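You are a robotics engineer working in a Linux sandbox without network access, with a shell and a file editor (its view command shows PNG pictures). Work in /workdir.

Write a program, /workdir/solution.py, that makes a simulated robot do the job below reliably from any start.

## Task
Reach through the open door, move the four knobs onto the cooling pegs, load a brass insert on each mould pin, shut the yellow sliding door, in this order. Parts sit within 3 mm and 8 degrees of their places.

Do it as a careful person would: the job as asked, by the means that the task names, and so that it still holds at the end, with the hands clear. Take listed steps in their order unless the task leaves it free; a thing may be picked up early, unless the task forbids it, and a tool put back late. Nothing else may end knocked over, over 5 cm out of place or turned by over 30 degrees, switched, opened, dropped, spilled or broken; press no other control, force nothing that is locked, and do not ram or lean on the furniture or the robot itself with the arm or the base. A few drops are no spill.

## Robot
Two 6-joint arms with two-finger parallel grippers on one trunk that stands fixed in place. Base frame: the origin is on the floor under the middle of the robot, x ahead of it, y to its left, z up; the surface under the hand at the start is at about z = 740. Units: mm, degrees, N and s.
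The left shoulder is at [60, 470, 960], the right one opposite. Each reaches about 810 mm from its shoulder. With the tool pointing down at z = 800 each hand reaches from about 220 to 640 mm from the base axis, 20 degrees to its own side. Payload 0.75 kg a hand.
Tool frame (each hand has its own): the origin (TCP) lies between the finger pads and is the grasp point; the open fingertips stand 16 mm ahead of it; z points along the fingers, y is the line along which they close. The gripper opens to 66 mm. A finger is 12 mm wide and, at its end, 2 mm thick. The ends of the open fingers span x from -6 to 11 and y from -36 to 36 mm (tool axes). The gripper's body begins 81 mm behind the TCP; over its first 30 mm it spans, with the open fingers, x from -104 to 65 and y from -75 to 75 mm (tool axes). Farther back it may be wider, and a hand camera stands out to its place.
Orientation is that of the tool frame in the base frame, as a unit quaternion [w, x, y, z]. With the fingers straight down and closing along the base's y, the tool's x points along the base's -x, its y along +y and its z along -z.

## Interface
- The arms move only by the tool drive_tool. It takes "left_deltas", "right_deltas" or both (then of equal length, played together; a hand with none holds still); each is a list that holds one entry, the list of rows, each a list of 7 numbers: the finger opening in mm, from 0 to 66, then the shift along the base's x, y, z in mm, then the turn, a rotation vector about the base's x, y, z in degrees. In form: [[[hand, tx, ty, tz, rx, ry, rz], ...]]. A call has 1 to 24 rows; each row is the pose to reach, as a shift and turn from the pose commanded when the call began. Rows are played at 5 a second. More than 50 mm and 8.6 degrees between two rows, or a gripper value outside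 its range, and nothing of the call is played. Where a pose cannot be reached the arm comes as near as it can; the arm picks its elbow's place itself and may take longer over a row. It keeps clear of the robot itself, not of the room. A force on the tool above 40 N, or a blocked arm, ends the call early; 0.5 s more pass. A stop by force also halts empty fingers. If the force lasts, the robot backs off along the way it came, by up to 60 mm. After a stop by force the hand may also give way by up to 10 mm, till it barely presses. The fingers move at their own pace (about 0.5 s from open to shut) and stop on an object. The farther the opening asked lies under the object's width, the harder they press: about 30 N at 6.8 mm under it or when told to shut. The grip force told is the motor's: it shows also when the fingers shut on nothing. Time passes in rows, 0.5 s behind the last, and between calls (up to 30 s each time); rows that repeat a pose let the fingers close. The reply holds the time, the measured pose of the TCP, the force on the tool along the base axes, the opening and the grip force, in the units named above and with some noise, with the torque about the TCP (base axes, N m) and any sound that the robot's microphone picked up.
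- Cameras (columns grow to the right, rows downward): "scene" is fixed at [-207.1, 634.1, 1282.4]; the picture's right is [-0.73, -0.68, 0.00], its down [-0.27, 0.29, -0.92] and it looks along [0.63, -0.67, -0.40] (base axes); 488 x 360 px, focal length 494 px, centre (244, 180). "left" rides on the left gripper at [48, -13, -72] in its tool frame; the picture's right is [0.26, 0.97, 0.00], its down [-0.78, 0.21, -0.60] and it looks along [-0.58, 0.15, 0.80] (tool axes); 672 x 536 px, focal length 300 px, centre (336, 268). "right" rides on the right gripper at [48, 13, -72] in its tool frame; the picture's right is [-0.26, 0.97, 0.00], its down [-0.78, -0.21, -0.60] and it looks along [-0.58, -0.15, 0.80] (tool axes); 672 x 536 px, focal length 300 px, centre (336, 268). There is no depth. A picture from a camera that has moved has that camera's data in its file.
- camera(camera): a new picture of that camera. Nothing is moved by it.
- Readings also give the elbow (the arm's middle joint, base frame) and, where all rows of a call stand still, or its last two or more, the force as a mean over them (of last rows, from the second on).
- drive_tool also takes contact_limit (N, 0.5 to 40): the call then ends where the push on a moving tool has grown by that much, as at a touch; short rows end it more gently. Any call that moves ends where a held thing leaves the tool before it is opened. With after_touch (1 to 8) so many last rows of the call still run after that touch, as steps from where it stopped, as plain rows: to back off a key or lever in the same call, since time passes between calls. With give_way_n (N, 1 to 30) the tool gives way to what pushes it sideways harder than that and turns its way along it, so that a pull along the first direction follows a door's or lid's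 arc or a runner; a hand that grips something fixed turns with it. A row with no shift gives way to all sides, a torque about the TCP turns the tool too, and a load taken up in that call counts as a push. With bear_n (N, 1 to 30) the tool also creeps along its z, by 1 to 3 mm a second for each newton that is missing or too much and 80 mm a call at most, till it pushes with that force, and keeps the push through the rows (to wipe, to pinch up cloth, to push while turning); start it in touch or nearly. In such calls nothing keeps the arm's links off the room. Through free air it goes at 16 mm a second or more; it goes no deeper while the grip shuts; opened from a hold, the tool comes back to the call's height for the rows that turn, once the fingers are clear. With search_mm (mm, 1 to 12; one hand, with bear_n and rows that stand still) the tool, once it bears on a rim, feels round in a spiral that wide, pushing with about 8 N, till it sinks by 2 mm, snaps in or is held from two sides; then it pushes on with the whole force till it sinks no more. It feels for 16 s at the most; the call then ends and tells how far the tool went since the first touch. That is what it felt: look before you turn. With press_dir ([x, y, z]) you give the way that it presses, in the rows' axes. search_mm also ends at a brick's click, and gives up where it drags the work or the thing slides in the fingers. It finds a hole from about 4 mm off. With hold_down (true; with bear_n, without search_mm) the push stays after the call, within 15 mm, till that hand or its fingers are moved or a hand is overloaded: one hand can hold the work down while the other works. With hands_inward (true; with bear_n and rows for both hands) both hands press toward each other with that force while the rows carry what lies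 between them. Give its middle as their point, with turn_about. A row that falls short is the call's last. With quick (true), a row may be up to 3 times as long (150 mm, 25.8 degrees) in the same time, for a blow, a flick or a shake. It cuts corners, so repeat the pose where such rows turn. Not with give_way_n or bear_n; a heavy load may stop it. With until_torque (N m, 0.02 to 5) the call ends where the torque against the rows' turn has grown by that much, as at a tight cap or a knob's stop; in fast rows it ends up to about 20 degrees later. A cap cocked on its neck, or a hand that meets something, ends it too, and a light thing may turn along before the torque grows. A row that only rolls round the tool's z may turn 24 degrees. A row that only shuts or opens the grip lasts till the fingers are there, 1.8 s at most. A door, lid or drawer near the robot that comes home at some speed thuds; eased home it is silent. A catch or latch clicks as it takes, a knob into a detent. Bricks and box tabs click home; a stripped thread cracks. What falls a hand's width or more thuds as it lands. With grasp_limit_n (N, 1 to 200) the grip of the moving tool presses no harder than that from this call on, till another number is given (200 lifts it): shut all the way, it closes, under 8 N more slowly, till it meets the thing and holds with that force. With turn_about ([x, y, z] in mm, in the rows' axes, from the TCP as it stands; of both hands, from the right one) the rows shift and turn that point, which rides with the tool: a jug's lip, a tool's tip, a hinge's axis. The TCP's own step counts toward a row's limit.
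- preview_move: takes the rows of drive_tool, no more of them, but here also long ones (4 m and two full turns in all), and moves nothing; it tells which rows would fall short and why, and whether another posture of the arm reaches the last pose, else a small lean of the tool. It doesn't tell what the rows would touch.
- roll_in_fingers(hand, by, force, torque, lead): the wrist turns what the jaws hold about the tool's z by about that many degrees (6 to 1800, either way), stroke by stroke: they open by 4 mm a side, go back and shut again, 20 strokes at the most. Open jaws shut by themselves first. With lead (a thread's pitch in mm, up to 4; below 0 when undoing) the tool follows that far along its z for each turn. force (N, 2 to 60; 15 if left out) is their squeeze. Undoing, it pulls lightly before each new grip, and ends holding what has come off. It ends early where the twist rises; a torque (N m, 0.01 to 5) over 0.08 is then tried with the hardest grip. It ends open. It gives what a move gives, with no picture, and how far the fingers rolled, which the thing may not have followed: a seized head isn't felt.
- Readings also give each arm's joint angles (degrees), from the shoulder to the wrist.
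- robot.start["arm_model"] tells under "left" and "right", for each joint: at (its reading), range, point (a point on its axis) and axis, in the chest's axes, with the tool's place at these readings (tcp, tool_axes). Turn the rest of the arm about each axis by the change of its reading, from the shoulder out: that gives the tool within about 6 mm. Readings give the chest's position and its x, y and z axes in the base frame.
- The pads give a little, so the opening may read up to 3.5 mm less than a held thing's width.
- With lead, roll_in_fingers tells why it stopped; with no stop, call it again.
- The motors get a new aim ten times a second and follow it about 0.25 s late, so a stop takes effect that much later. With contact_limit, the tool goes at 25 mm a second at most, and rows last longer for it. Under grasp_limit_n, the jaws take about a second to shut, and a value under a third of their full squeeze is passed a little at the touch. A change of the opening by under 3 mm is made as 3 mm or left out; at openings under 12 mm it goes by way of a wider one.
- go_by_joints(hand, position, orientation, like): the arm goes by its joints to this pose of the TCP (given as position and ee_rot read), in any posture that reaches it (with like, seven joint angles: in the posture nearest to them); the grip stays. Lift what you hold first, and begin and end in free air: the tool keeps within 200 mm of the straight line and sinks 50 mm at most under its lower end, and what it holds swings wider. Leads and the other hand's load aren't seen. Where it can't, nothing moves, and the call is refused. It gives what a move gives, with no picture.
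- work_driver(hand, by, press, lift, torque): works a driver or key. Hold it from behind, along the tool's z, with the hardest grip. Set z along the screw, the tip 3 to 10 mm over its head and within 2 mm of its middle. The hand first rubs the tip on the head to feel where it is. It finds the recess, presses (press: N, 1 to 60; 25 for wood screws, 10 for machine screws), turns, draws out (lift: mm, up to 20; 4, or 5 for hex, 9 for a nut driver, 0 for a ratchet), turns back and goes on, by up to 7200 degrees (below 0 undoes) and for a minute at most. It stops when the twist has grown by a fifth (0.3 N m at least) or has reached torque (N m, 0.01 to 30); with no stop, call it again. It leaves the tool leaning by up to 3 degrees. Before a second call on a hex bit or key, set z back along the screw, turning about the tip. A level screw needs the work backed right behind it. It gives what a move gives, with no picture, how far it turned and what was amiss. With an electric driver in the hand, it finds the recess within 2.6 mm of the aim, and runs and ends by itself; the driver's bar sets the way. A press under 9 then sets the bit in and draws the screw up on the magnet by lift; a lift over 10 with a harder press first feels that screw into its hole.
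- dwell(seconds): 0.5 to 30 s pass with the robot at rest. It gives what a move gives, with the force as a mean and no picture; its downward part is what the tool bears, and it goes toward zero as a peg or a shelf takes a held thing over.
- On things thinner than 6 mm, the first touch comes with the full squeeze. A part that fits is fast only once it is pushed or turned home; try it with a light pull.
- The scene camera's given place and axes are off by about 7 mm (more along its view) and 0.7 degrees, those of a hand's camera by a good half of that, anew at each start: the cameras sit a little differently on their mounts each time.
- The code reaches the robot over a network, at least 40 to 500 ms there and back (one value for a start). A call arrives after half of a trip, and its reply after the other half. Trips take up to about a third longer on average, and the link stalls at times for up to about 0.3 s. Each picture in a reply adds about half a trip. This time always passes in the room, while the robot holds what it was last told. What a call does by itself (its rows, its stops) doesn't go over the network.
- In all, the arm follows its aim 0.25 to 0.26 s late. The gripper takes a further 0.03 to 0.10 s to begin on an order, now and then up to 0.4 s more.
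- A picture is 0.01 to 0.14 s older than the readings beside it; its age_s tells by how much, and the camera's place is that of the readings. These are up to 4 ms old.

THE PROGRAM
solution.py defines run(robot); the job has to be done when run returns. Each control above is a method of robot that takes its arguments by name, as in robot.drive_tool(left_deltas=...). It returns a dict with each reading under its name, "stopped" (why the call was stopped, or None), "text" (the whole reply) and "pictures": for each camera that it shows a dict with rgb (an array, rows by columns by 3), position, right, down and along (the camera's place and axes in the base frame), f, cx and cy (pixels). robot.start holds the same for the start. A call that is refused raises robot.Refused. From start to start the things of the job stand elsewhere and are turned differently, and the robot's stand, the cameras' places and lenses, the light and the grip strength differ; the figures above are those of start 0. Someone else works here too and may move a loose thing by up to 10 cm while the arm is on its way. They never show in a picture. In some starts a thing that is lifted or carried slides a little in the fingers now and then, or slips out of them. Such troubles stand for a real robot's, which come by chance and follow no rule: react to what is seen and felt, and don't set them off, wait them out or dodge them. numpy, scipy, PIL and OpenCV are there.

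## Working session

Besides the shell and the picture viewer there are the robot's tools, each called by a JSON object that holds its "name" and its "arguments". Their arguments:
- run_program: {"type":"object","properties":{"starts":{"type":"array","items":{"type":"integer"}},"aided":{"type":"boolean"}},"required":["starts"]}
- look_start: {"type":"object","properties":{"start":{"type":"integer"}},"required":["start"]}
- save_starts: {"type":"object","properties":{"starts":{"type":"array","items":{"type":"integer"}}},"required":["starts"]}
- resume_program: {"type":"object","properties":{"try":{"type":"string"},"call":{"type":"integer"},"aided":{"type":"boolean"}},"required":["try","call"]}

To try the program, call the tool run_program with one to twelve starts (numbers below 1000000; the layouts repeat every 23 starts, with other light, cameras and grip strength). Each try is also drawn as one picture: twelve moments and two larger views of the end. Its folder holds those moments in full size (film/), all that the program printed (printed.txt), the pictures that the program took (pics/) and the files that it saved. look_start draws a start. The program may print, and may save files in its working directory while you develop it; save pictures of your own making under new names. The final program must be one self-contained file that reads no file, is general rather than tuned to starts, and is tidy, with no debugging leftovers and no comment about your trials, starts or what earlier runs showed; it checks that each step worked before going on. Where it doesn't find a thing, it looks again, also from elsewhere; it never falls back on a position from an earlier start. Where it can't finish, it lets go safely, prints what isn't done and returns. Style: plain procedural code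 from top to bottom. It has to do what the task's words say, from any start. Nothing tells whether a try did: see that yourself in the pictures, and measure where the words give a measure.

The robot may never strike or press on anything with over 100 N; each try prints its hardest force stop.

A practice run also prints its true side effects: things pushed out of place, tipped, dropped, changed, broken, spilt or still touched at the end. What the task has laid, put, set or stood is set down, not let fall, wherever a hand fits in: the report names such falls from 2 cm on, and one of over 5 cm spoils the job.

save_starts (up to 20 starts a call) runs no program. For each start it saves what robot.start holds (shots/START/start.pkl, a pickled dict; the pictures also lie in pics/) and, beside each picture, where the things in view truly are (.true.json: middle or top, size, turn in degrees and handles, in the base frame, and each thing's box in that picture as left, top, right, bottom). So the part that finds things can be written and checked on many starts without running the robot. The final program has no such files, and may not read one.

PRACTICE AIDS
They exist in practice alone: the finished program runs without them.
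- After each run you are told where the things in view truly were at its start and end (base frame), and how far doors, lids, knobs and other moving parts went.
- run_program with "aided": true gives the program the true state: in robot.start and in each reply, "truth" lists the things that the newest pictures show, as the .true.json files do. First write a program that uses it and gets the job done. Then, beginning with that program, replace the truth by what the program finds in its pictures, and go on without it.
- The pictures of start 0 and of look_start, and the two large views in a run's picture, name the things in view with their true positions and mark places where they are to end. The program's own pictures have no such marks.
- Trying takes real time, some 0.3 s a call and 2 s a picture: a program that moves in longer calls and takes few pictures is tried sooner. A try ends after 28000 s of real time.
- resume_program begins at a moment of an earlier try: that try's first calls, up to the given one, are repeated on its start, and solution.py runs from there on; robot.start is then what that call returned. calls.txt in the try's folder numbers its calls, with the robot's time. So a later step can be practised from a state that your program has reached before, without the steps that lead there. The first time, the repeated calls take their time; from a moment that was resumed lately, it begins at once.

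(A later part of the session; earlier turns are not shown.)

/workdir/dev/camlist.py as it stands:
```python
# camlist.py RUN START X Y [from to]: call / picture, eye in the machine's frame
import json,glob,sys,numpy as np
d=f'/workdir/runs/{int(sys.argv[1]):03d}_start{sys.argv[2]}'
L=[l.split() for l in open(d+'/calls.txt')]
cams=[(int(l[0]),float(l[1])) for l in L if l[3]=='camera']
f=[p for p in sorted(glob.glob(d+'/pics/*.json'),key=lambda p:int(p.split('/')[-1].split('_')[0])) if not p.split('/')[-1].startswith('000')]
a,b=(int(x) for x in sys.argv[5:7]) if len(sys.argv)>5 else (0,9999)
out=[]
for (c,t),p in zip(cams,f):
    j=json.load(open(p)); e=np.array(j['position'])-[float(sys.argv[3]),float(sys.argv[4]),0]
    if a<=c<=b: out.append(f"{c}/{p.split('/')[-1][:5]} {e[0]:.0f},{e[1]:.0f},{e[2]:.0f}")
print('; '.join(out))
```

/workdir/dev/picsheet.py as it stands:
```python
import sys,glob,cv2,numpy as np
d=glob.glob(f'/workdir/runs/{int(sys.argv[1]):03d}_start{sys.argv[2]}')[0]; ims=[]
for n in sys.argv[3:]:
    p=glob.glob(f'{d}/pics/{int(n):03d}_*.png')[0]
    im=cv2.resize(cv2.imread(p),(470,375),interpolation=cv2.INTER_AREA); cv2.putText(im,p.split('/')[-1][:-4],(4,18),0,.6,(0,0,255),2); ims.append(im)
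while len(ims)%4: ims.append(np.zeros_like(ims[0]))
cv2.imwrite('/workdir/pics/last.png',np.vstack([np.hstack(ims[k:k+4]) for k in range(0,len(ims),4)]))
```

View /workdir/pics/last.png

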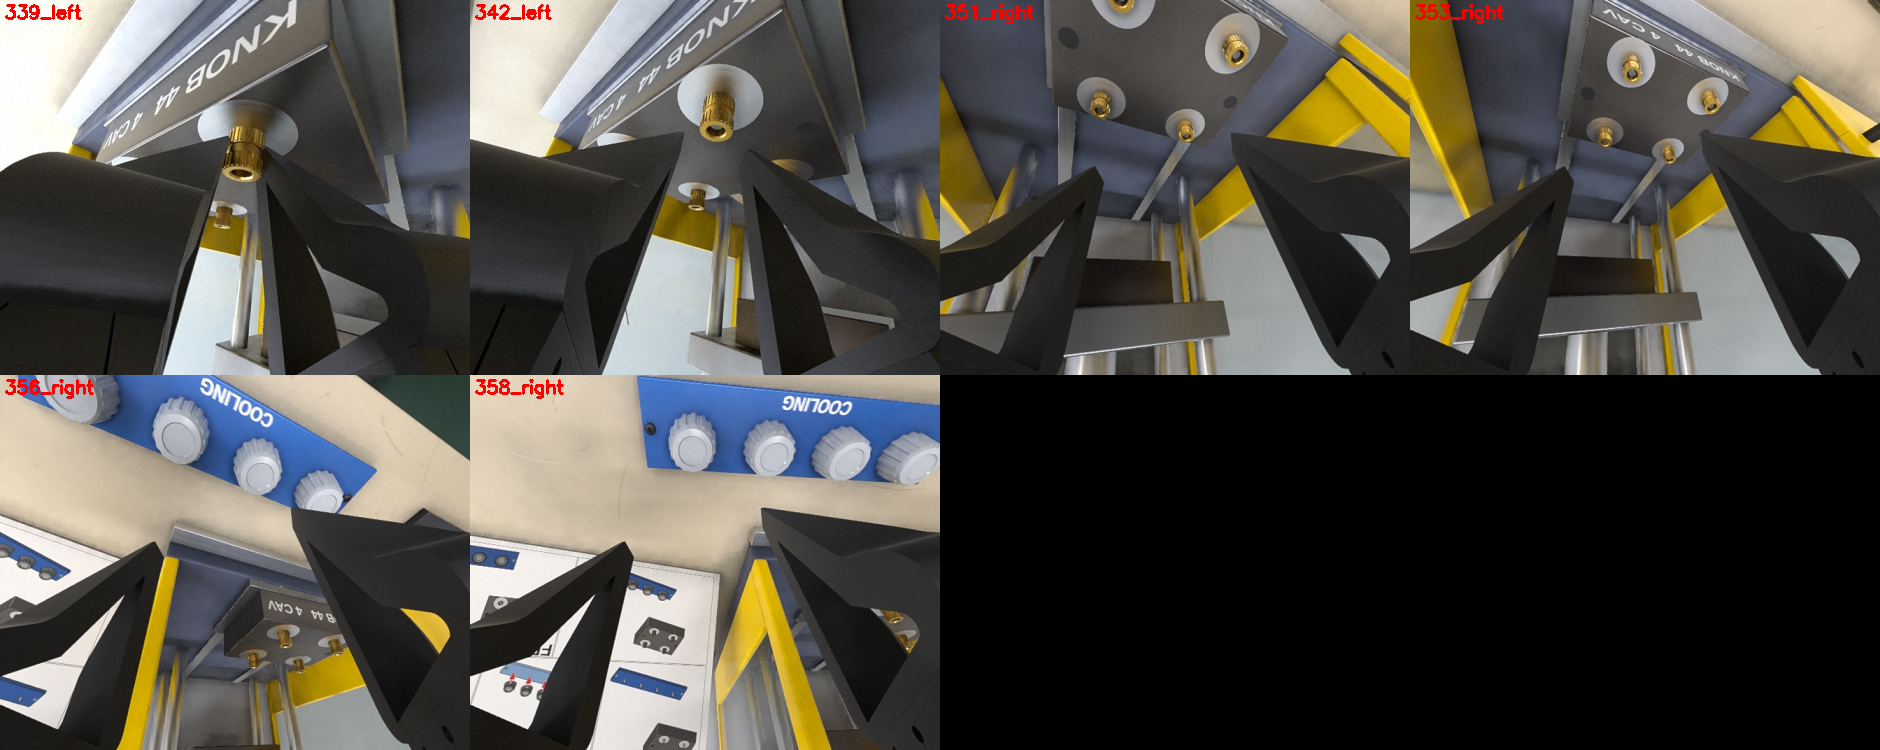

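{"name": "run_program", "arguments": {"starts": [406], "aided": true}}

```text
start 406: the program ran to its end; ended at 1735 s after 528 calls; force stops 0; side effects: none; picture: runs/058_start406/film.png
truly, at the start (base frame, mm): fluted knob middle [455.0, 9.0, 849.0], turned -86.0 degrees; brass insert middle [325.0, 82.0, 749.0], turned 23.0 degrees; fluted knob middle [433.0, -54.0, 849.0], turned -90.0 degrees; brass insert middle [396.0, 2.0, 763.0], turned 56.0 degrees; fluted knob middle [517.0, 33.0, 849.0], turned -90.0 degrees; brass insert middle [320.0, 296.0, 749.0], turned -127.0 degrees; fluted knob middle [517.0, -54.0, 849.0], turned -90.0 degrees; brass insert middle [349.0, -78.0, 749.0], turned 84.0 degrees; yellow sliding door middle [394.0, 373.0, 1003.0], slid to 395.0 (shut 0.0, open 395.0); leaflet middle [493.0, -462.0, 873.0], turned -82.0 degrees
truly, at the end (base frame, mm): fluted knob middle [282.0, -95.0, 766.0], turned -106.0 degrees; brass insert middle [325.0, 82.0, 749.0], turned 23.0 degrees; fluted knob middle [282.0, -165.0, 766.0], turned -160.0 degrees; brass insert middle [396.0, 2.0, 763.0], turned 56.0 degrees; brass insert middle [320.0, 296.0, 749.0], turned -127.0 degrees; fluted knob middle [282.0, -235.0, 766.0], turned -160.0 degrees; brass insert middle [349.0, -78.0, 749.0], turned 84.0 degrees; yellow sliding door middle [394.0, 373.0, 1003.0], slid to 395.0 (shut 0.0, open 395.0); leaflet middle [493.0, -462.0, 873.0], turned -82.0 degrees
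truly, parts that move: yellow sliding door slides from 0 (shut) to 395 (open) mm: 395 at the start, 395 to 395 on the way, 395 at the end
Setback: not all knobs were found.
Setback: not all knobs were found.
Setback: not all knobs were found.
Setback: not all knobs were found.
Setback: no knob can be reached.
Setback: not all knobs were found.
Giving up: not all knobs are on their pins.
Not done: the knobs are not all on the cooling pegs; the inserts are not all on the mould pins; the door is not shut.
```

```bash
cd /workdir && cat src/p[0-9].py > solution.py && cmp solution.py dev/final_candidate_5.py && echo restored
```

```text
restored
```

{"name": "run_program", "arguments": {"starts": [423,424,425,426,427,428,429,430,431,432,433,434]}}

```text
start 423: the program ran to its end; ended at 793 s after 389 calls; force stops 0; side effects: none; picture: runs/059_start423/film.png
truly, at the start (base frame, mm): fluted knob middle [455.0, 20.0, 849.0], turned -94.0 degrees; brass insert middle [338.0, -73.0, 749.0], turned 47.0 degrees; fluted knob middle [433.0, -54.0, 849.0], turned -90.0 degrees; brass insert middle [261.0, 317.0, 749.0], turned -81.0 degrees; fluted knob middle [517.0, 33.0, 849.0], turned -90.0 degrees; brass insert middle [375.0, -23.0, 749.0], turned -56.0 degrees; fluted knob middle [517.0, -54.0, 849.0], turned -90.0 degrees; brass insert middle [394.0, -120.0, 763.0], turned -116.0 degrees; yellow sliding door middle [394.0, 373.0, 1003.0], slid to 395.0 (shut 0.0, open 395.0)
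truly, at the end (base frame, mm): fluted knob middle [282.0, -95.0, 766.0], turned -113.0 degrees; brass insert middle [517.0, 33.0, 844.0], turned 89.0 degrees; fluted knob middle [282.0, -235.0, 766.0], turned -180.0 degrees; fluted knob middle [282.0, -165.0, 766.0], turned -150.0 degrees; brass insert middle [517.0, -54.0, 844.0], turned -104.0 degrees; fluted knob middle [282.0, -305.0, 766.0], turned -149.0 degrees; brass insert middle [433.0, -54.0, 844.0], turned -114.0 degrees; yellow sliding door middle [394.0, -22.0, 1003.0], slid to -0.0 (shut 0.0, open 395.0); leaflet middle [559.0, -486.0, 873.0], turned -77.0 degrees
truly, parts that move: yellow sliding door slides from 0 (shut) to 395 (open) mm: 395 at the start, -0 to 395 on the way, -0 at the end
Done.

start 424: the program ran to its end; ended at 1221 s after 551 calls; force stops 0; side effects: none; picture: runs/059_start424/film.png
truly, at the start (base frame, mm): fluted knob middle [433.0, -17.0, 849.0], turned -90.0 degrees; fluted knob middle [433.0, -104.0, 849.0], turned -90.0 degrees; fluted knob middle [517.0, -17.0, 849.0], turned -90.0 degrees; brass insert middle [341.0, -119.0, 749.0], turned -131.0 degrees; fluted knob middle [495.0, -78.0, 849.0], turned -97.0 degrees; brass insert middle [281.0, -63.0, 749.0], turned -117.0 degrees; yellow sliding door middle [394.0, 323.0, 1003.0], slid to 395.0 (shut 0.0, open 395.0)
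truly, at the end (base frame, mm): fluted knob middle [282.0, -285.0, 766.0], turned 167.0 degrees; brass insert middle [517.0, -17.0, 844.0], turned 59.0 degrees; fluted knob middle [282.0, -145.0, 766.0], turned -69.0 degrees; brass insert middle [517.0, -104.0, 844.0], turned -118.0 degrees; fluted knob middle [282.0, -215.0, 766.0], turned -169.0 degrees; brass insert middle [433.0, -104.0, 844.0], turned -120.0 degrees; fluted knob middle [282.0, -355.0, 766.0], turned -130.0 degrees; yellow sliding door middle [394.0, -72.0, 1003.0], slid to -0.0 (shut 0.0, open 395.0); leaflet middle [541.0, -524.0, 873.0], turned -76.0 degrees
truly, parts that move: yellow sliding door slides from 0 (shut) to 395 (open) mm: 395 at the start, -0 to 395 on the way, -0 at the end
Setback: not all inserts were found.
Done.

start 425: the program ran to its end; ended at 599 s after 357 calls; force stops 0; side effects: none; picture: runs/059_start425/film.png
truly, at the start (base frame, mm): fluted knob middle [433.0, 134.0, 849.0], turned -90.0 degrees; brass insert middle [340.0, 396.0, 749.0], turned 155.0 degrees; fluted knob middle [449.0, 67.0, 849.0], turned -83.0 degrees; brass insert middle [324.0, 37.0, 749.0], turned -91.0 degrees; fluted knob middle [517.0, 134.0, 849.0], turned -90.0 degrees; brass insert middle [366.0, 243.0, 749.0], turned 150.0 degrees; fluted knob middle [517.0, 47.0, 849.0], turned -90.0 degrees; brass insert middle [261.0, 417.0, 749.0], turned -17.0 degrees; yellow sliding door middle [394.0, 473.0, 1003.0], slid to 395.0 (shut 0.0, open 395.0)
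truly, at the end (base frame, mm): fluted knob middle [282.0, 5.0, 766.0], turned -110.0 degrees; brass insert middle [517.0, 134.0, 844.0], turned 174.0 degrees; fluted knob middle [282.0, -205.0, 766.0], turned -176.0 degrees; brass insert middle [433.0, 134.0, 844.0], turned -153.0 degrees; fluted knob middle [282.0, -64.0, 766.0], turned -131.0 degrees; brass insert middle [517.0, 47.0, 844.0], turned 119.0 degrees; fluted knob middle [282.0, -135.0, 766.0], turned -111.0 degrees; brass insert middle [433.0, 46.0, 844.0], turned 152.0 degrees; yellow sliding door middle [394.0, 78.0, 1003.0], slid to -0.0 (shut 0.0, open 395.0); leaflet middle [540.0, -381.0, 873.0], turned -83.0 degrees; sample cap middle [335.0, -690.0, 753.0], turned -90.0 degrees
truly, parts that move: yellow sliding door slides from 0 (shut) to 395 (open) mm: 395 at the start, -0 to 395 on the way, -0 at the end
Done.

start 426: the program ran to its end; ended at 677 s after 362 calls; force stops 0; side effects: none; picture: runs/059_start426/film.png
truly, at the start (base frame, mm): fluted knob middle [433.0, 33.0, 849.0], turned -90.0 degrees; brass insert middle [350.0, 40.0, 749.0], turned -42.0 degrees; fluted knob middle [433.0, -54.0, 849.0], turned -90.0 degrees; brass insert middle [352.0, 160.0, 747.0], turned 90.0 degrees; fluted knob middle [493.0, 13.0, 849.0], turned -86.0 degrees; brass insert middle [287.0, -34.0, 749.0], turned -139.0 degrees; fluted knob middle [517.0, -54.0, 849.0], turned -90.0 degrees; brass insert middle [322.0, 100.0, 749.0], turned -77.0 degrees; yellow sliding door middle [394.0, 373.0, 1003.0], slid to 395.0 (shut 0.0, open 395.0)
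truly, at the end (base frame, mm): fluted knob middle [282.0, -95.0, 766.0], turned -109.0 degrees; brass insert middle [517.0, -53.0, 844.0], turned -26.0 degrees; fluted knob middle [282.0, -165.0, 766.0], turned -152.0 degrees; fluted knob middle [282.0, -305.0, 766.0], turned 172.0 degrees; fluted knob middle [282.0, -235.0, 766.0], turned 180.0 degrees; brass insert middle [517.0, 34.0, 844.0], turned -88.0 degrees; yellow sliding door middle [394.0, -22.0, 1003.0], slid to -0.0 (shut 0.0, open 395.0); leaflet middle [488.0, -478.0, 873.0], turned -88.0 degrees
truly, parts that move: yellow sliding door slides from 0 (shut) to 395 (open) mm: 395 at the start, -0 to 395 on the way, -0 at the end
Done.

start 427: the program ran to its end; ended at 728 s after 378 calls; force stops 0; side effects: none; picture: runs/059_start427/film.png
truly, at the start (base frame, mm): fluted knob middle [433.0, 33.0, 849.0], turned -90.0 degrees; brass insert middle [351.0, 301.0, 749.0], turned 162.0 degrees; fluted knob middle [459.0, -35.0, 849.0], turned -89.0 degrees; brass insert middle [277.0, 24.0, 749.0], turned -177.0 degrees; fluted knob middle [517.0, 33.0, 849.0], turned -90.0 degrees; brass insert middle [280.0, 304.0, 749.0], turned 149.0 degrees; fluted knob middle [517.0, -54.0, 849.0], turned -90.0 degrees; brass insert middle [321.0, 117.0, 749.0], turned 16.0 degrees; yellow sliding door middle [394.0, 373.0, 1003.0], slid to 395.0 (shut 0.0, open 395.0); leaflet middle [396.0, -501.0, 873.0], turned -103.0 degrees
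truly, at the end (base frame, mm): fluted knob middle [282.0, -95.0, 766.0], turned -110.0 degrees; brass insert middle [517.0, 34.0, 844.0], turned 125.0 degrees; fluted knob middle [282.0, -305.0, 766.0], turned -169.0 degrees; fluted knob middle [282.0, -165.0, 766.0], turned -141.0 degrees; fluted knob middle [282.0, -235.0, 766.0], turned -171.0 degrees; brass insert middle [517.0, -53.0, 844.0], turned -117.0 degrees; yellow sliding door middle [394.0, -22.0, 1003.0], slid to -0.0 (shut 0.0, open 395.0); leaflet middle [396.0, -501.0, 873.0], turned -103.0 degrees
truly, parts that move: yellow sliding door slides from 0 (shut) to 395 (open) mm: 395 at the start, -0 to 395 on the way, -0 at the end
Setback: the insert does not show where it was.
Done.

start 428: the program ran to its end; ended at 609 s after 360 calls; force stops 0; side effects: none; picture: runs/059_start428/film.png
truly, at the start (base frame, mm): fluted knob middle [433.0, 84.0, 849.0], turned -90.0 degrees; brass insert middle [361.0, 145.0, 749.0], turned -174.0 degrees; fluted knob middle [433.0, -3.0, 849.0], turned -90.0 degrees; brass insert middle [368.0, 347.0, 749.0], turned -179.0 degrees; fluted knob middle [493.0, 74.0, 849.0], turned -96.0 degrees; brass insert middle [272.0, 79.0, 749.0], turned -38.0 degrees; fluted knob middle [517.0, -3.0, 849.0], turned -90.0 degrees; brass insert middle [331.0, 24.0, 749.0], turned 134.0 degrees; yellow sliding door middle [394.0, 423.0, 1003.0], slid to 395.0 (shut 0.0, open 395.0); leaflet middle [510.0, -425.0, 873.0], turned -87.0 degrees
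truly, at the end (base frame, mm): fluted knob middle [282.0, -45.0, 766.0], turned -120.0 degrees; brass insert middle [517.0, -3.0, 844.0], turned 122.0 degrees; fluted knob middle [282.0, -115.0, 766.0], turned -146.0 degrees; brass insert middle [433.0, -3.0, 844.0], turned -78.0 degrees; yellow sliding door middle [394.0, 28.0, 1003.0], slid to 0.0 (shut 0.0, open 395.0); leaflet middle [510.0, -425.0, 873.0], turned -87.0 degrees; sample cap middle [335.0, -740.0, 753.0], turned -90.0 degrees
truly, parts that move: yellow sliding door slides from 0 (shut) to 395 (open) mm: 395 at the start, -0 to 395 on the way, 0 at the end
Done.

start 429: the program ran to its end; ended at 2640 s after 682 calls; force stops 0; side effects: none; picture: runs/059_start429/film.png
truly, at the start (base frame, mm): fluted knob middle [455.0, 9.0, 849.0], turned -86.0 degrees; brass insert middle [325.0, 82.0, 749.0], turned 23.0 degrees; fluted knob middle [433.0, -54.0, 849.0], turned -90.0 degrees; brass insert middle [396.0, 2.0, 763.0], turned 56.0 degrees; fluted knob middle [517.0, 33.0, 849.0], turned -90.0 degrees; brass insert middle [320.0, 296.0, 749.0], turned -127.0 degrees; fluted knob middle [517.0, -54.0, 849.0], turned -90.0 degrees; brass insert middle [349.0, -78.0, 749.0], turned 84.0 degrees; yellow sliding door middle [394.0, 373.0, 1003.0], slid to 395.0 (shut 0.0, open 395.0)
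truly, at the end (base frame, mm): fluted knob middle [282.0, -95.0, 766.0], turned -106.0 degrees; brass insert middle [325.0, 82.0, 749.0], turned 23.0 degrees; fluted knob middle [433.0, -54.0, 849.0], turned -90.0 degrees; brass insert middle [396.0, 2.0, 763.0], turned 56.0 degrees; fluted knob middle [517.0, 33.0, 849.0], turned -90.0 degrees; brass insert middle [320.0, 296.0, 749.0], turned -127.0 degrees; fluted knob middle [517.0, -54.0, 849.0], turned -90.0 degrees; brass insert middle [349.0, -78.0, 749.0], turned 84.0 degrees; yellow sliding door middle [394.0, 373.0, 1003.0], slid to 395.0 (shut 0.0, open 395.0); leaflet middle [493.0, -462.0, 873.0], turned -82.0 degrees
truly, parts that move: yellow sliding door slides from 0 (shut) to 395 (open) mm: 395 at the start, 395 to 395 on the way, 395 at the end
Setback: the knob does not show where it was.
Setback: not all knobs were found.
Setback: not all knobs were found.
Setback: not all knobs were found.
Setback: the knob does not show where it was.
Setback: the knob does not show where it was.
Setback: not all knobs were found.
Setback: the knob does not show where it was.
Setback: not all knobs were found.
Setback: the knob does not show where it was.
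Setback: the knob does not show where it was.
Setback: not all knobs were found.
Setback: the knob does not show where it was.
Setback: the knob does not show where it was.
Giving up: not all knobs are on their pins.
Not done: the knobs are not all on the cooling pegs; the inserts are not all on the mould pins; the door is not shut.

start 430: the program ran to its end; ended at 623 s after 355 calls; force stops 0; side effects: none; picture: runs/059_start430/film.png
truly, at the start (base frame, mm): fluted knob middle [456.0, -39.0, 849.0], turned -82.0 degrees; brass insert middle [264.0, -23.0, 749.0], turned -116.0 degrees; fluted knob middle [433.0, -104.0, 849.0], turned -90.0 degrees; brass insert middle [313.0, 257.0, 749.0], turned -23.0 degrees; fluted knob middle [517.0, -17.0, 849.0], turned -90.0 degrees; brass insert middle [367.0, 96.0, 749.0], turned 130.0 degrees; fluted knob middle [517.0, -104.0, 849.0], turned -90.0 degrees; brass insert middle [266.0, 260.0, 749.0], turned -12.0 degrees; yellow sliding door middle [394.0, 323.0, 1003.0], slid to 395.0 (shut 0.0, open 395.0)
truly, at the end (base frame, mm): fluted knob middle [282.0, -215.0, 766.0], turned -122.0 degrees; brass insert middle [517.0, -104.0, 844.0], turned -163.0 degrees; fluted knob middle [282.0, -145.0, 766.0], turned -80.0 degrees; fluted knob middle [282.0, -355.0, 766.0], turned -170.0 degrees; brass insert middle [517.0, -17.0, 844.0], turned 101.0 degrees; fluted knob middle [282.0, -285.0, 766.0], turned -171.0 degrees; yellow sliding door middle [394.0, -72.0, 1003.0], slid to -0.0 (shut 0.0, open 395.0); leaflet middle [617.0, -517.0, 873.0], turned -93.0 degrees
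truly, parts that move: yellow sliding door slides from 0 (shut) to 395 (open) mm: 395 at the start, -0 to 395 on the way, -0 at the end
Done.

start 431: the program ran to its end; ended at 1070 s after 528 calls; force stops 0; side effects: none; picture: runs/059_start431/film.png
truly, at the start (base frame, mm): fluted knob middle [458.0, 8.0, 849.0], turned -90.0 degrees; brass insert middle [398.0, 130.0, 763.0], turned -13.0 degrees; fluted knob middle [433.0, -54.0, 849.0], turned -90.0 degrees; fluted knob middle [517.0, 33.0, 849.0], turned -90.0 degrees; brass insert middle [301.0, -32.0, 747.0], turned -6.0 degrees; fluted knob middle [517.0, -54.0, 849.0], turned -90.0 degrees; brass insert middle [350.0, -60.0, 749.0], turned -87.0 degrees; yellow sliding door middle [394.0, 373.0, 1003.0], slid to 395.0 (shut 0.0, open 395.0); leaflet middle [526.0, -446.0, 873.0], turned -90.0 degrees
truly, at the end (base frame, mm): fluted knob middle [282.0, -165.0, 766.0], turned -108.0 degrees; brass insert middle [517.0, 34.0, 844.0], turned -42.0 degrees; fluted knob middle [282.0, -235.0, 766.0], turned 177.0 degrees; brass insert middle [517.0, -53.0, 844.0], turned -1.0 degrees; fluted knob middle [282.0, -95.0, 766.0], turned -140.0 degrees; fluted knob middle [282.0, -305.0, 766.0], turned -170.0 degrees; yellow sliding door middle [394.0, -22.0, 1003.0], slid to -0.0 (shut 0.0, open 395.0); leaflet middle [526.0, -446.0, 873.0], turned -90.0 degrees
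truly, parts that move: yellow sliding door slides from 0 (shut) to 395 (open) mm: 395 at the start, -0 to 395 on the way, -0 at the end
Setback: not all inserts were found.
Setback: the insert does not show where it was.
Setback: the left arm finds no free path.
Setback: the left arm finds no free path.
Done.

start 432: the program ran to its end; ended at 876 s after 508 calls; force stops 0; side effects: none; picture: runs/059_start432/film.png
truly, at the start (base frame, mm): fluted knob middle [453.0, 13.0, 849.0], turned -94.0 degrees; brass insert middle [343.0, 298.0, 749.0], turned -112.0 degrees; fluted knob middle [433.0, -54.0, 849.0], turned -90.0 degrees; brass insert middle [355.0, 153.0, 749.0], turned 61.0 degrees; fluted knob middle [517.0, 33.0, 849.0], turned -90.0 degrees; brass insert middle [394.0, 92.0, 763.0], turned -86.0 degrees; fluted knob middle [517.0, -54.0, 849.0], turned -90.0 degrees; brass insert middle [316.0, 80.0, 749.0], turned -105.0 degrees; yellow sliding door middle [394.0, 359.0, 1003.0], slid to 380.9 (shut 0.0, open 395.0)
truly, at the end (base frame, mm): fluted knob middle [282.0, -95.0, 766.0], turned -113.0 degrees; fluted knob middle [282.0, -235.0, 766.0], turned 180.0 degrees; brass insert middle [517.0, -54.0, 844.0], turned 52.0 degrees; fluted knob middle [282.0, -165.0, 766.0], turned -152.0 degrees; fluted knob middle [282.0, -305.0, 766.0], turned -38.0 degrees; yellow sliding door middle [394.0, -22.0, 1003.0], slid to -0.0 (shut 0.0, open 395.0); leaflet middle [499.0, -493.0, 873.0], turned -79.0 degrees
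truly, parts that move: yellow sliding door slides from 0 (shut) to 395 (open) mm: 380.9 at the start, -0 to 388.3 on the way, -0 at the end
Setback: the knob slipped out of the fingers.
Setback: the knob slipped out of the fingers.
Setback: the knob has turned in the fingers.
Done.

start 433: the program ran to its end; ended at 652 s after 352 calls; force stops 0; side effects: none; picture: runs/059_start433/film.png
truly, at the start (base frame, mm): fluted knob middle [439.0, 60.0, 849.0], turned -93.0 degrees; brass insert middle [311.0, 199.0, 749.0], turned -159.0 degrees; fluted knob middle [433.0, -3.0, 849.0], turned -90.0 degrees; brass insert middle [293.0, 290.0, 761.0], turned -151.0 degrees; fluted knob middle [517.0, 84.0, 849.0], turned -90.0 degrees; brass insert middle [336.0, -35.0, 749.0], turned -112.0 degrees; fluted knob middle [517.0, -3.0, 849.0], turned -90.0 degrees; brass insert middle [321.0, 18.0, 749.0], turned 92.0 degrees; yellow sliding door middle [394.0, 423.0, 1003.0], slid to 395.0 (shut 0.0, open 395.0); leaflet middle [395.0, -431.0, 873.0], turned -101.0 degrees
truly, at the end (base frame, mm): fluted knob middle [282.0, -45.0, 766.0], turned -112.0 degrees; fluted knob middle [282.0, -185.0, 766.0], turned -161.0 degrees; brass insert middle [517.0, -3.0, 844.0], turned 104.0 degrees; fluted knob middle [282.0, -115.0, 766.0], turned -132.0 degrees; fluted knob middle [282.0, -254.0, 766.0], turned -141.0 degrees; brass insert middle [517.0, 84.0, 844.0], turned 152.0 degrees; yellow sliding door middle [394.0, 28.0, 1003.0], slid to -0.0 (shut 0.0, open 395.0); leaflet middle [395.0, -431.0, 873.0], turned -101.0 degrees; sample cap middle [335.0, -740.0, 753.0], turned -90.0 degrees
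truly, parts that move: yellow sliding door slides from 0 (shut) to 395 (open) mm: 395 at the start, -0 to 395 on the way, -0 at the end
Done.

start 434: the program ran to its end; ended at 752 s after 397 calls; force stops 0; side effects: none; picture: runs/059_start434/film.png
truly, at the start (base frame, mm): fluted knob middle [509.0, -72.0, 849.0], turned -83.0 degrees; brass insert middle [410.0, 149.0, 749.0], turned 167.0 degrees; fluted knob middle [483.0, -154.0, 849.0], turned -90.0 degrees; brass insert middle [333.0, 20.0, 761.0], turned -138.0 degrees; fluted knob middle [567.0, -67.0, 849.0], turned -90.0 degrees; brass insert middle [292.0, 203.0, 749.0], turned 127.0 degrees; fluted knob middle [567.0, -154.0, 849.0], turned -90.0 degrees; brass insert middle [447.0, 25.0, 763.0], turned -63.0 degrees; yellow sliding door middle [444.0, 273.0, 1003.0], slid to 395.0 (shut 0.0, open 395.0)
truly, at the end (base frame, mm): fluted knob middle [332.0, -265.0, 766.0], turned -173.0 degrees; brass insert middle [567.0, -67.0, 844.0], turned -166.0 degrees; fluted knob middle [332.0, -195.0, 766.0], turned -80.0 degrees; brass insert middle [567.0, -153.0, 844.0], turned -175.0 degrees; fluted knob middle [332.0, -405.0, 766.0], turned -170.0 degrees; fluted knob middle [332.0, -335.0, 766.0], turned -180.0 degrees; yellow sliding door middle [444.0, -122.0, 1003.0], slid to -0.0 (shut 0.0, open 395.0)
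truly, parts that move: yellow sliding door slides from 0 (shut) to 395 (open) mm: 395 at the start, -0 to 395 on the way, -0 at the end
Done.
```

```bash
cd /workdir && python3 dev/camlist.py 59 429 475 -10 0 90; python3 dev/picsheet.py 59 429 $(ls runs/059_start429/pics/*.png | grep -v 000_ | sed 's/.*\///; s/_.*//' | sort -n | head -16 | tr '\n' ' ')
```

```text
5/006_l -252,96,1187; 6/007_r -254,-52,1161; 11/014_l -228,291,923; 14/018_l -244,346,939; 18/024_l -71,70,935; 23/030_l -72,70,899; 27/035_l -72,70,934; 30/039_l -229,-8,855; 32/041_l -224,-12,841; 45/057_l -224,-16,820; 48/061_l -226,-13,846; 54/069_r -102,-84,951; 57/073_r -127,-90,1035; 60/076_r -84,-104,1024; 62/079_r -195,-112,933; 64/082_r -215,-161,954; 66/085_r -97,22,940; 69/089_r -83,-43,970; 72/093_r -255,-235,958; 78/101_l -43,83,949; 80/104_l -244,153,946; 82/107_l -252,171,949; 86/112_r -284,-353,952; 90/117_r 56,-74,986
```

View /workdir/pics/last.png

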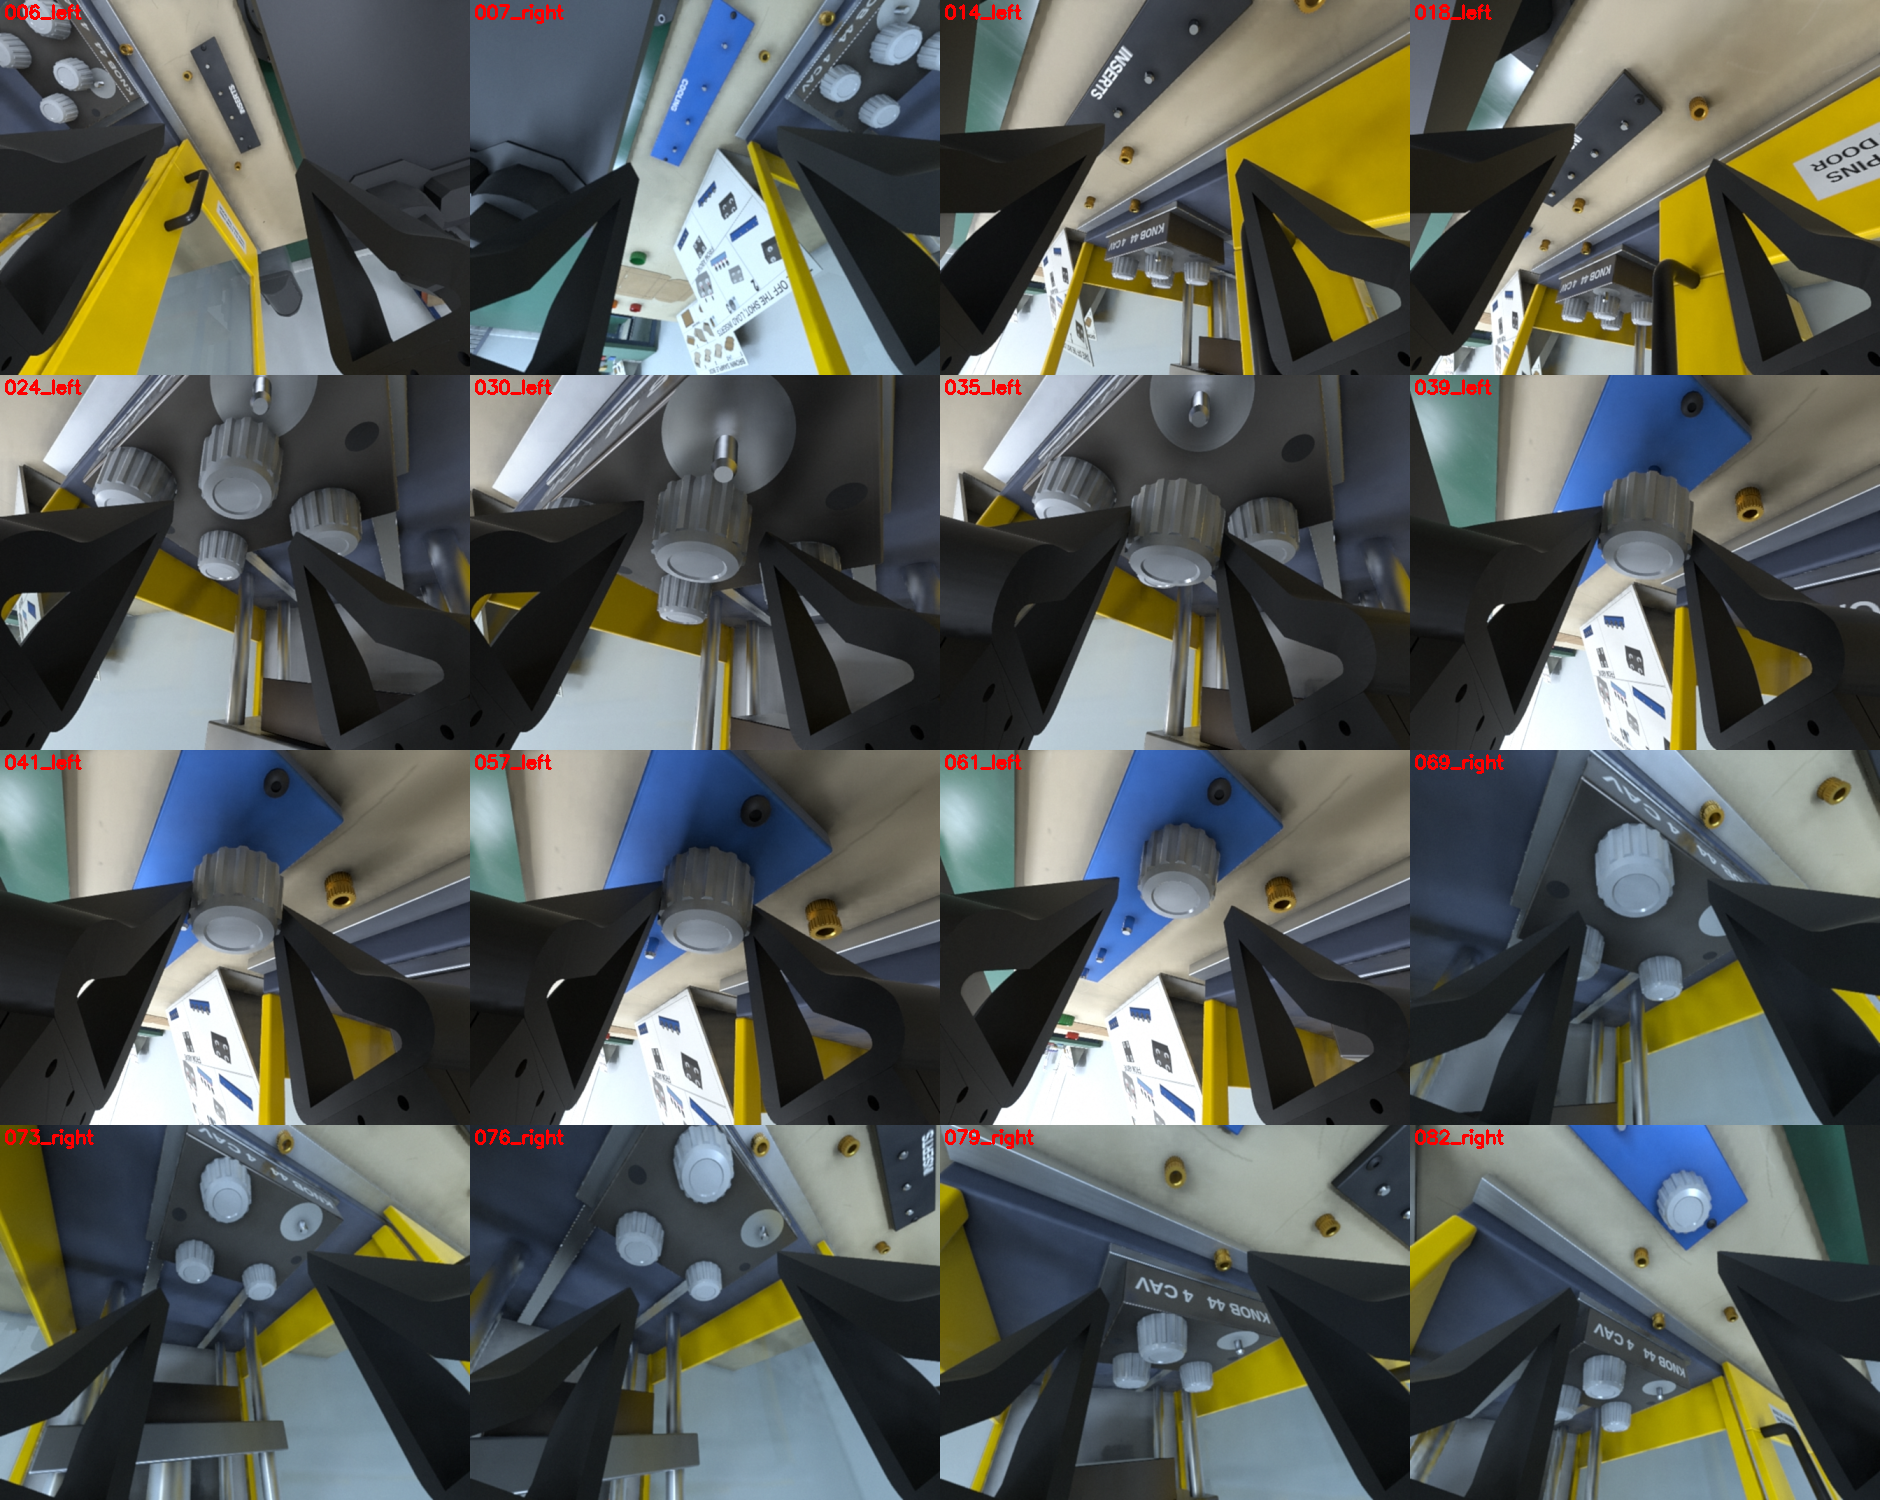

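```bash
cd /workdir && sed -n 1,126p src/p2.py; sed -n 330,400p src/p2.py
```

```text
# ---------------------------------------------------------------------------------------------
# Finding the knobs and inserts
# ---------------------------------------------------------------------------------------------
def grid(xs, ys):
    return np.stack(np.meshgrid(xs, ys), axis=-1).reshape(-1, 2)


def resting_height(kind, axis):
    """How far above the floor the middle of a part lies."""
    return max(r * np.hypot(axis[0], axis[1]) - h * axis[2] for r, h in kind.rings)


def postures(kind, odd=False):
    """The axes with which a part can rest: standing, lying, on its head and, if odd ones are asked
    for, on its chamfer or propped against something."""
    (foot, low), (top, high) = kind.rings[:2]
    turns = about(2, np.arange(0, 360, 15))
    on_side = turns @ unit(np.array([high - low, 0.0, top - foot]))
    axes = [UP, *on_side[:12]] if kind.reversible else [UP, *on_side, -UP]
    return axes + [axis for tilt in kind.odd_tilts if odd for axis in turns @ about(1, tilt) @ UP]


def likeness(view, kind):
    """For each pixel from 0 to 1, how much its surroundings have the colour of such a part."""
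    red, green, blue = np.log(view.rgb + 10).transpose(2, 0, 1)
    if kind is INSERT:
        alike = (green - blue > 0.33) & (green - blue < 1.4) & (red - green > 0.04)
    else:
        alike = (np.abs(red - blue) < 0.25) & (green > np.log(45))
    return cv2.blur(alike.astype(np.float32), (7, 7))


def coloured_like(view, kind, centres):
    """At which of these places the picture has the colour of such a part."""
    beside = np.outer([-0.55, 0, 0.55], kind.radius * view.camera.axes[:, 0])[:, None]
    return sample(view.likeness[kind.name], project(view.camera, centres + beside)).mean(0) > 0.15


def grain_of(view):
    """For each pixel, the way in which the brightness changes round it: the cosine and sine of
    twice its angle, times how clearly it does."""
    down, right = np.gradient(np.log(view.rgb @ BRIGHT + 10).astype(np.float32))
    right, down = np.array([right, down]) * np.minimum(1, 0.04 / (np.hypot(right, down) + 1e-6))
    sums = cv2.GaussianBlur(np.dstack([right ** 2 - down ** 2, 2 * right * down, right ** 2 + down ** 2]), (0, 0), 2)
    return sums[..., :2] / (sums[..., 2:] + 1e-4)


def part_outlines(camera, kind, centre, axis):
    """A part's outline and, where it shows, an insert's bore or the brass in a knob's underside,
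    each as colour, points and normals."""
    corners = np.concatenate([circle(centre + h * axis, axis, r) for r, h in kind.rings])
    outlines = [(kind.colour, *round_outline(camera, corners, 60))]
    facing = unit(camera.position - centre) @ axis
    if kind is INSERT and abs(facing) > 0.25:
        bore = circle(centre + np.sign(facing) * BORE_END * axis, axis, BORE_RADIUS)
        outlines.append((-REDDISH, *round_outline(camera, bore, 24)))
    if kind is KNOB and facing < -0.25:
        outlines.append((BRASS, *round_outline(camera, circle(centre - kind.half * axis, axis, INSERT.radius), 24)))
    return outlines


def well_placed(view, points):
    """Which points the camera sees from near enough and from well above."""
    sight = points - view.camera.position
    distance = np.linalg.norm(sight, axis=-1)
    return (distance < 480) & (sight @ view.camera.axes[:, 2] > 35) & (-sight[..., 2] > 0.4 * distance)


def resting_on(world, kind, spots, axis):
    """The middles of parts that rest on these spots with this axis."""
    return np.column_stack([spots[:, :2], floor_under(world, spots) + resting_height(kind, axis)])


def grain_scores(view, centres, axis, rings):
    """How well the picture's grain runs along the flutes of a knob at each of these places, taken
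    on the near side of these rings."""
    side = unit(np.cross(axis, centres - view.camera.position))
    turn = np.linspace(-0.9, 0.9, 5)[:, None, None]
    radial = np.sin(turn) * side + np.cos(turn) * np.cross(axis, side)
    points = centres + np.array([h * axis + r * radial for r, h in rings])
    pixels = project(view.camera, points)
    x, y = np.moveaxis(unit(project(view.camera, points + axis - 0.13 * radial) - pixels), -1, 0)
    grain = sample(view.grain, pixels)
    return np.mean((grain[..., 0] * (y * y - x * x) - grain[..., 1] * 2 * x * y) * in_picture(view, points), (0, 1))


def rough_scores(view, kind, centres, axis):
    """How well the picture shows a part with this axis at each of these places."""
    camera = view.camera
    scores = np.full(len(centres), -1.0)
    near = coloured_like(view, kind, centres) | ~in_picture(view, centres)
    if near.any():
        sight = centres[near] - camera.position
        first = unit(np.cross(sight, camera.axes[:, 0]))
        turn = np.linspace(0, 2 * np.pi, 20, endpoint=False)[:, None, None]
        outward = np.cos(turn) * first + np.sin(turn) * unit(np.cross(sight, first))
        radial = unit(outward - (outward @ axis)[..., None] * axis)
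        rims = np.array([h * axis + r * radial for r, h in kind.rings])
        farthest = np.argmax(np.sum(rims * outward, axis=-1), axis=0)
        points = centres[near] + np.take_along_axis(rims, farthest[None, ..., None], 0)[0]
        normals = unit(project(camera, points + outward) - project(camera, points))
        match, shown = outline_match(view, points, normals, kind.colour, 2.5)
        scores[near] = np.sum(match * shown, axis=0) / np.maximum(shown.sum(0), 14)
        if kind is KNOB:
            brass = project(camera, centres[near] + circle(-kind.half * axis, axis, 6.2, 6)[:, None])
            scores[near] += (grain_scores(view, centres[near], axis, FLUTED[::2])
                             + sample(view.likeness[INSERT.name], brass).mean(0) * (unit(sight) @ axis > 0.25))
    return scores


def fluting(view, centre, axis):
    """Up to 1, how well the brightness round the wall of a knob repeats from flute to flute while
    the end that shows is free of them."""
    radial = circle(np.zeros(3), axis, 1.0, 8 * FLUTES)
    wall = centre + np.array([h * axis + r * radial for r, h in FLUTED])
    facing = np.sum((radial + 0.13 * axis) * unit(view.camera.position - wall[2]), axis=1)
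    shade = np.log(sample(view.rgb, project(view.camera, wall)) @ BRIGHT + 10).mean(0)
    ripple = np.clip(shade - np.mean([np.roll(shade, k) for k in range(-4, 4)], axis=0), -0.15, 0.15)
    ripple *= np.clip(facing / 0.3, 0, 1) * in_picture(view, wall).all(0)
    end = np.clip(2.5 * unit(view.camera.position - centre) @ axis, -1, 1)
    stray = grain_scores(view, centre[None], axis, [(r, np.sign(end) * KNOB.half) for r in (10, 13)])[0]
    return ripple @ np.roll(ripple, 8) / (ripple @ ripple + 0.01) - abs(end) * max(stray, 0)


def study(world, view):
    """Take from a view all that it tells about the equipment and the parts."""
    origin, axes = frame_pose(world.state, "machine")
    if not locate(world, view):
        raise Setback("the picture does not match the machine")
    for part in world.parts:
        part.centre = placed(world.state, "machine", (part.centre - origin) @ axes)
    view.likeness, view.grain = {kind.name: likeness(view, kind) for kind in (KNOB, INSERT)}, grain_of(view)
    if view.arm.held:
        measure_held(world, view)
    for part in sorted(world.parts, key=lambda p: np.linalg.norm(p.centre - view.camera.position)):
        if not among(part, [arm.held for arm in world.arms]):
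            check_part(world, view, part)
    for part in world.parts:
        if part.doubt >= 2:
            forget(world, part)
    if len(parts_of(world, KNOB)) < 4:
        spots = np.vstack([grid(range(-60, 61, 3), range(-81, 82, 3)), np.array(PINS["cooling"])[:, :2]])
        find_parts(world, view, KNOB, spots, [UP])
    if len(parts_of(world, KNOB)) < 4 and KNOB.name in world.lost:
        find_parts(world, view, KNOB, grid(range(-276, 200, 5), range(-500, 600, 5)), postures(KNOB, True))
    find_parts(world, view, INSERT, grid(range(-276, 200, 3), range(-500, 600, 3)),
               postures(INSERT, len(parts_of(world, INSERT)) < 4 and INSERT.name in world.lost))
```

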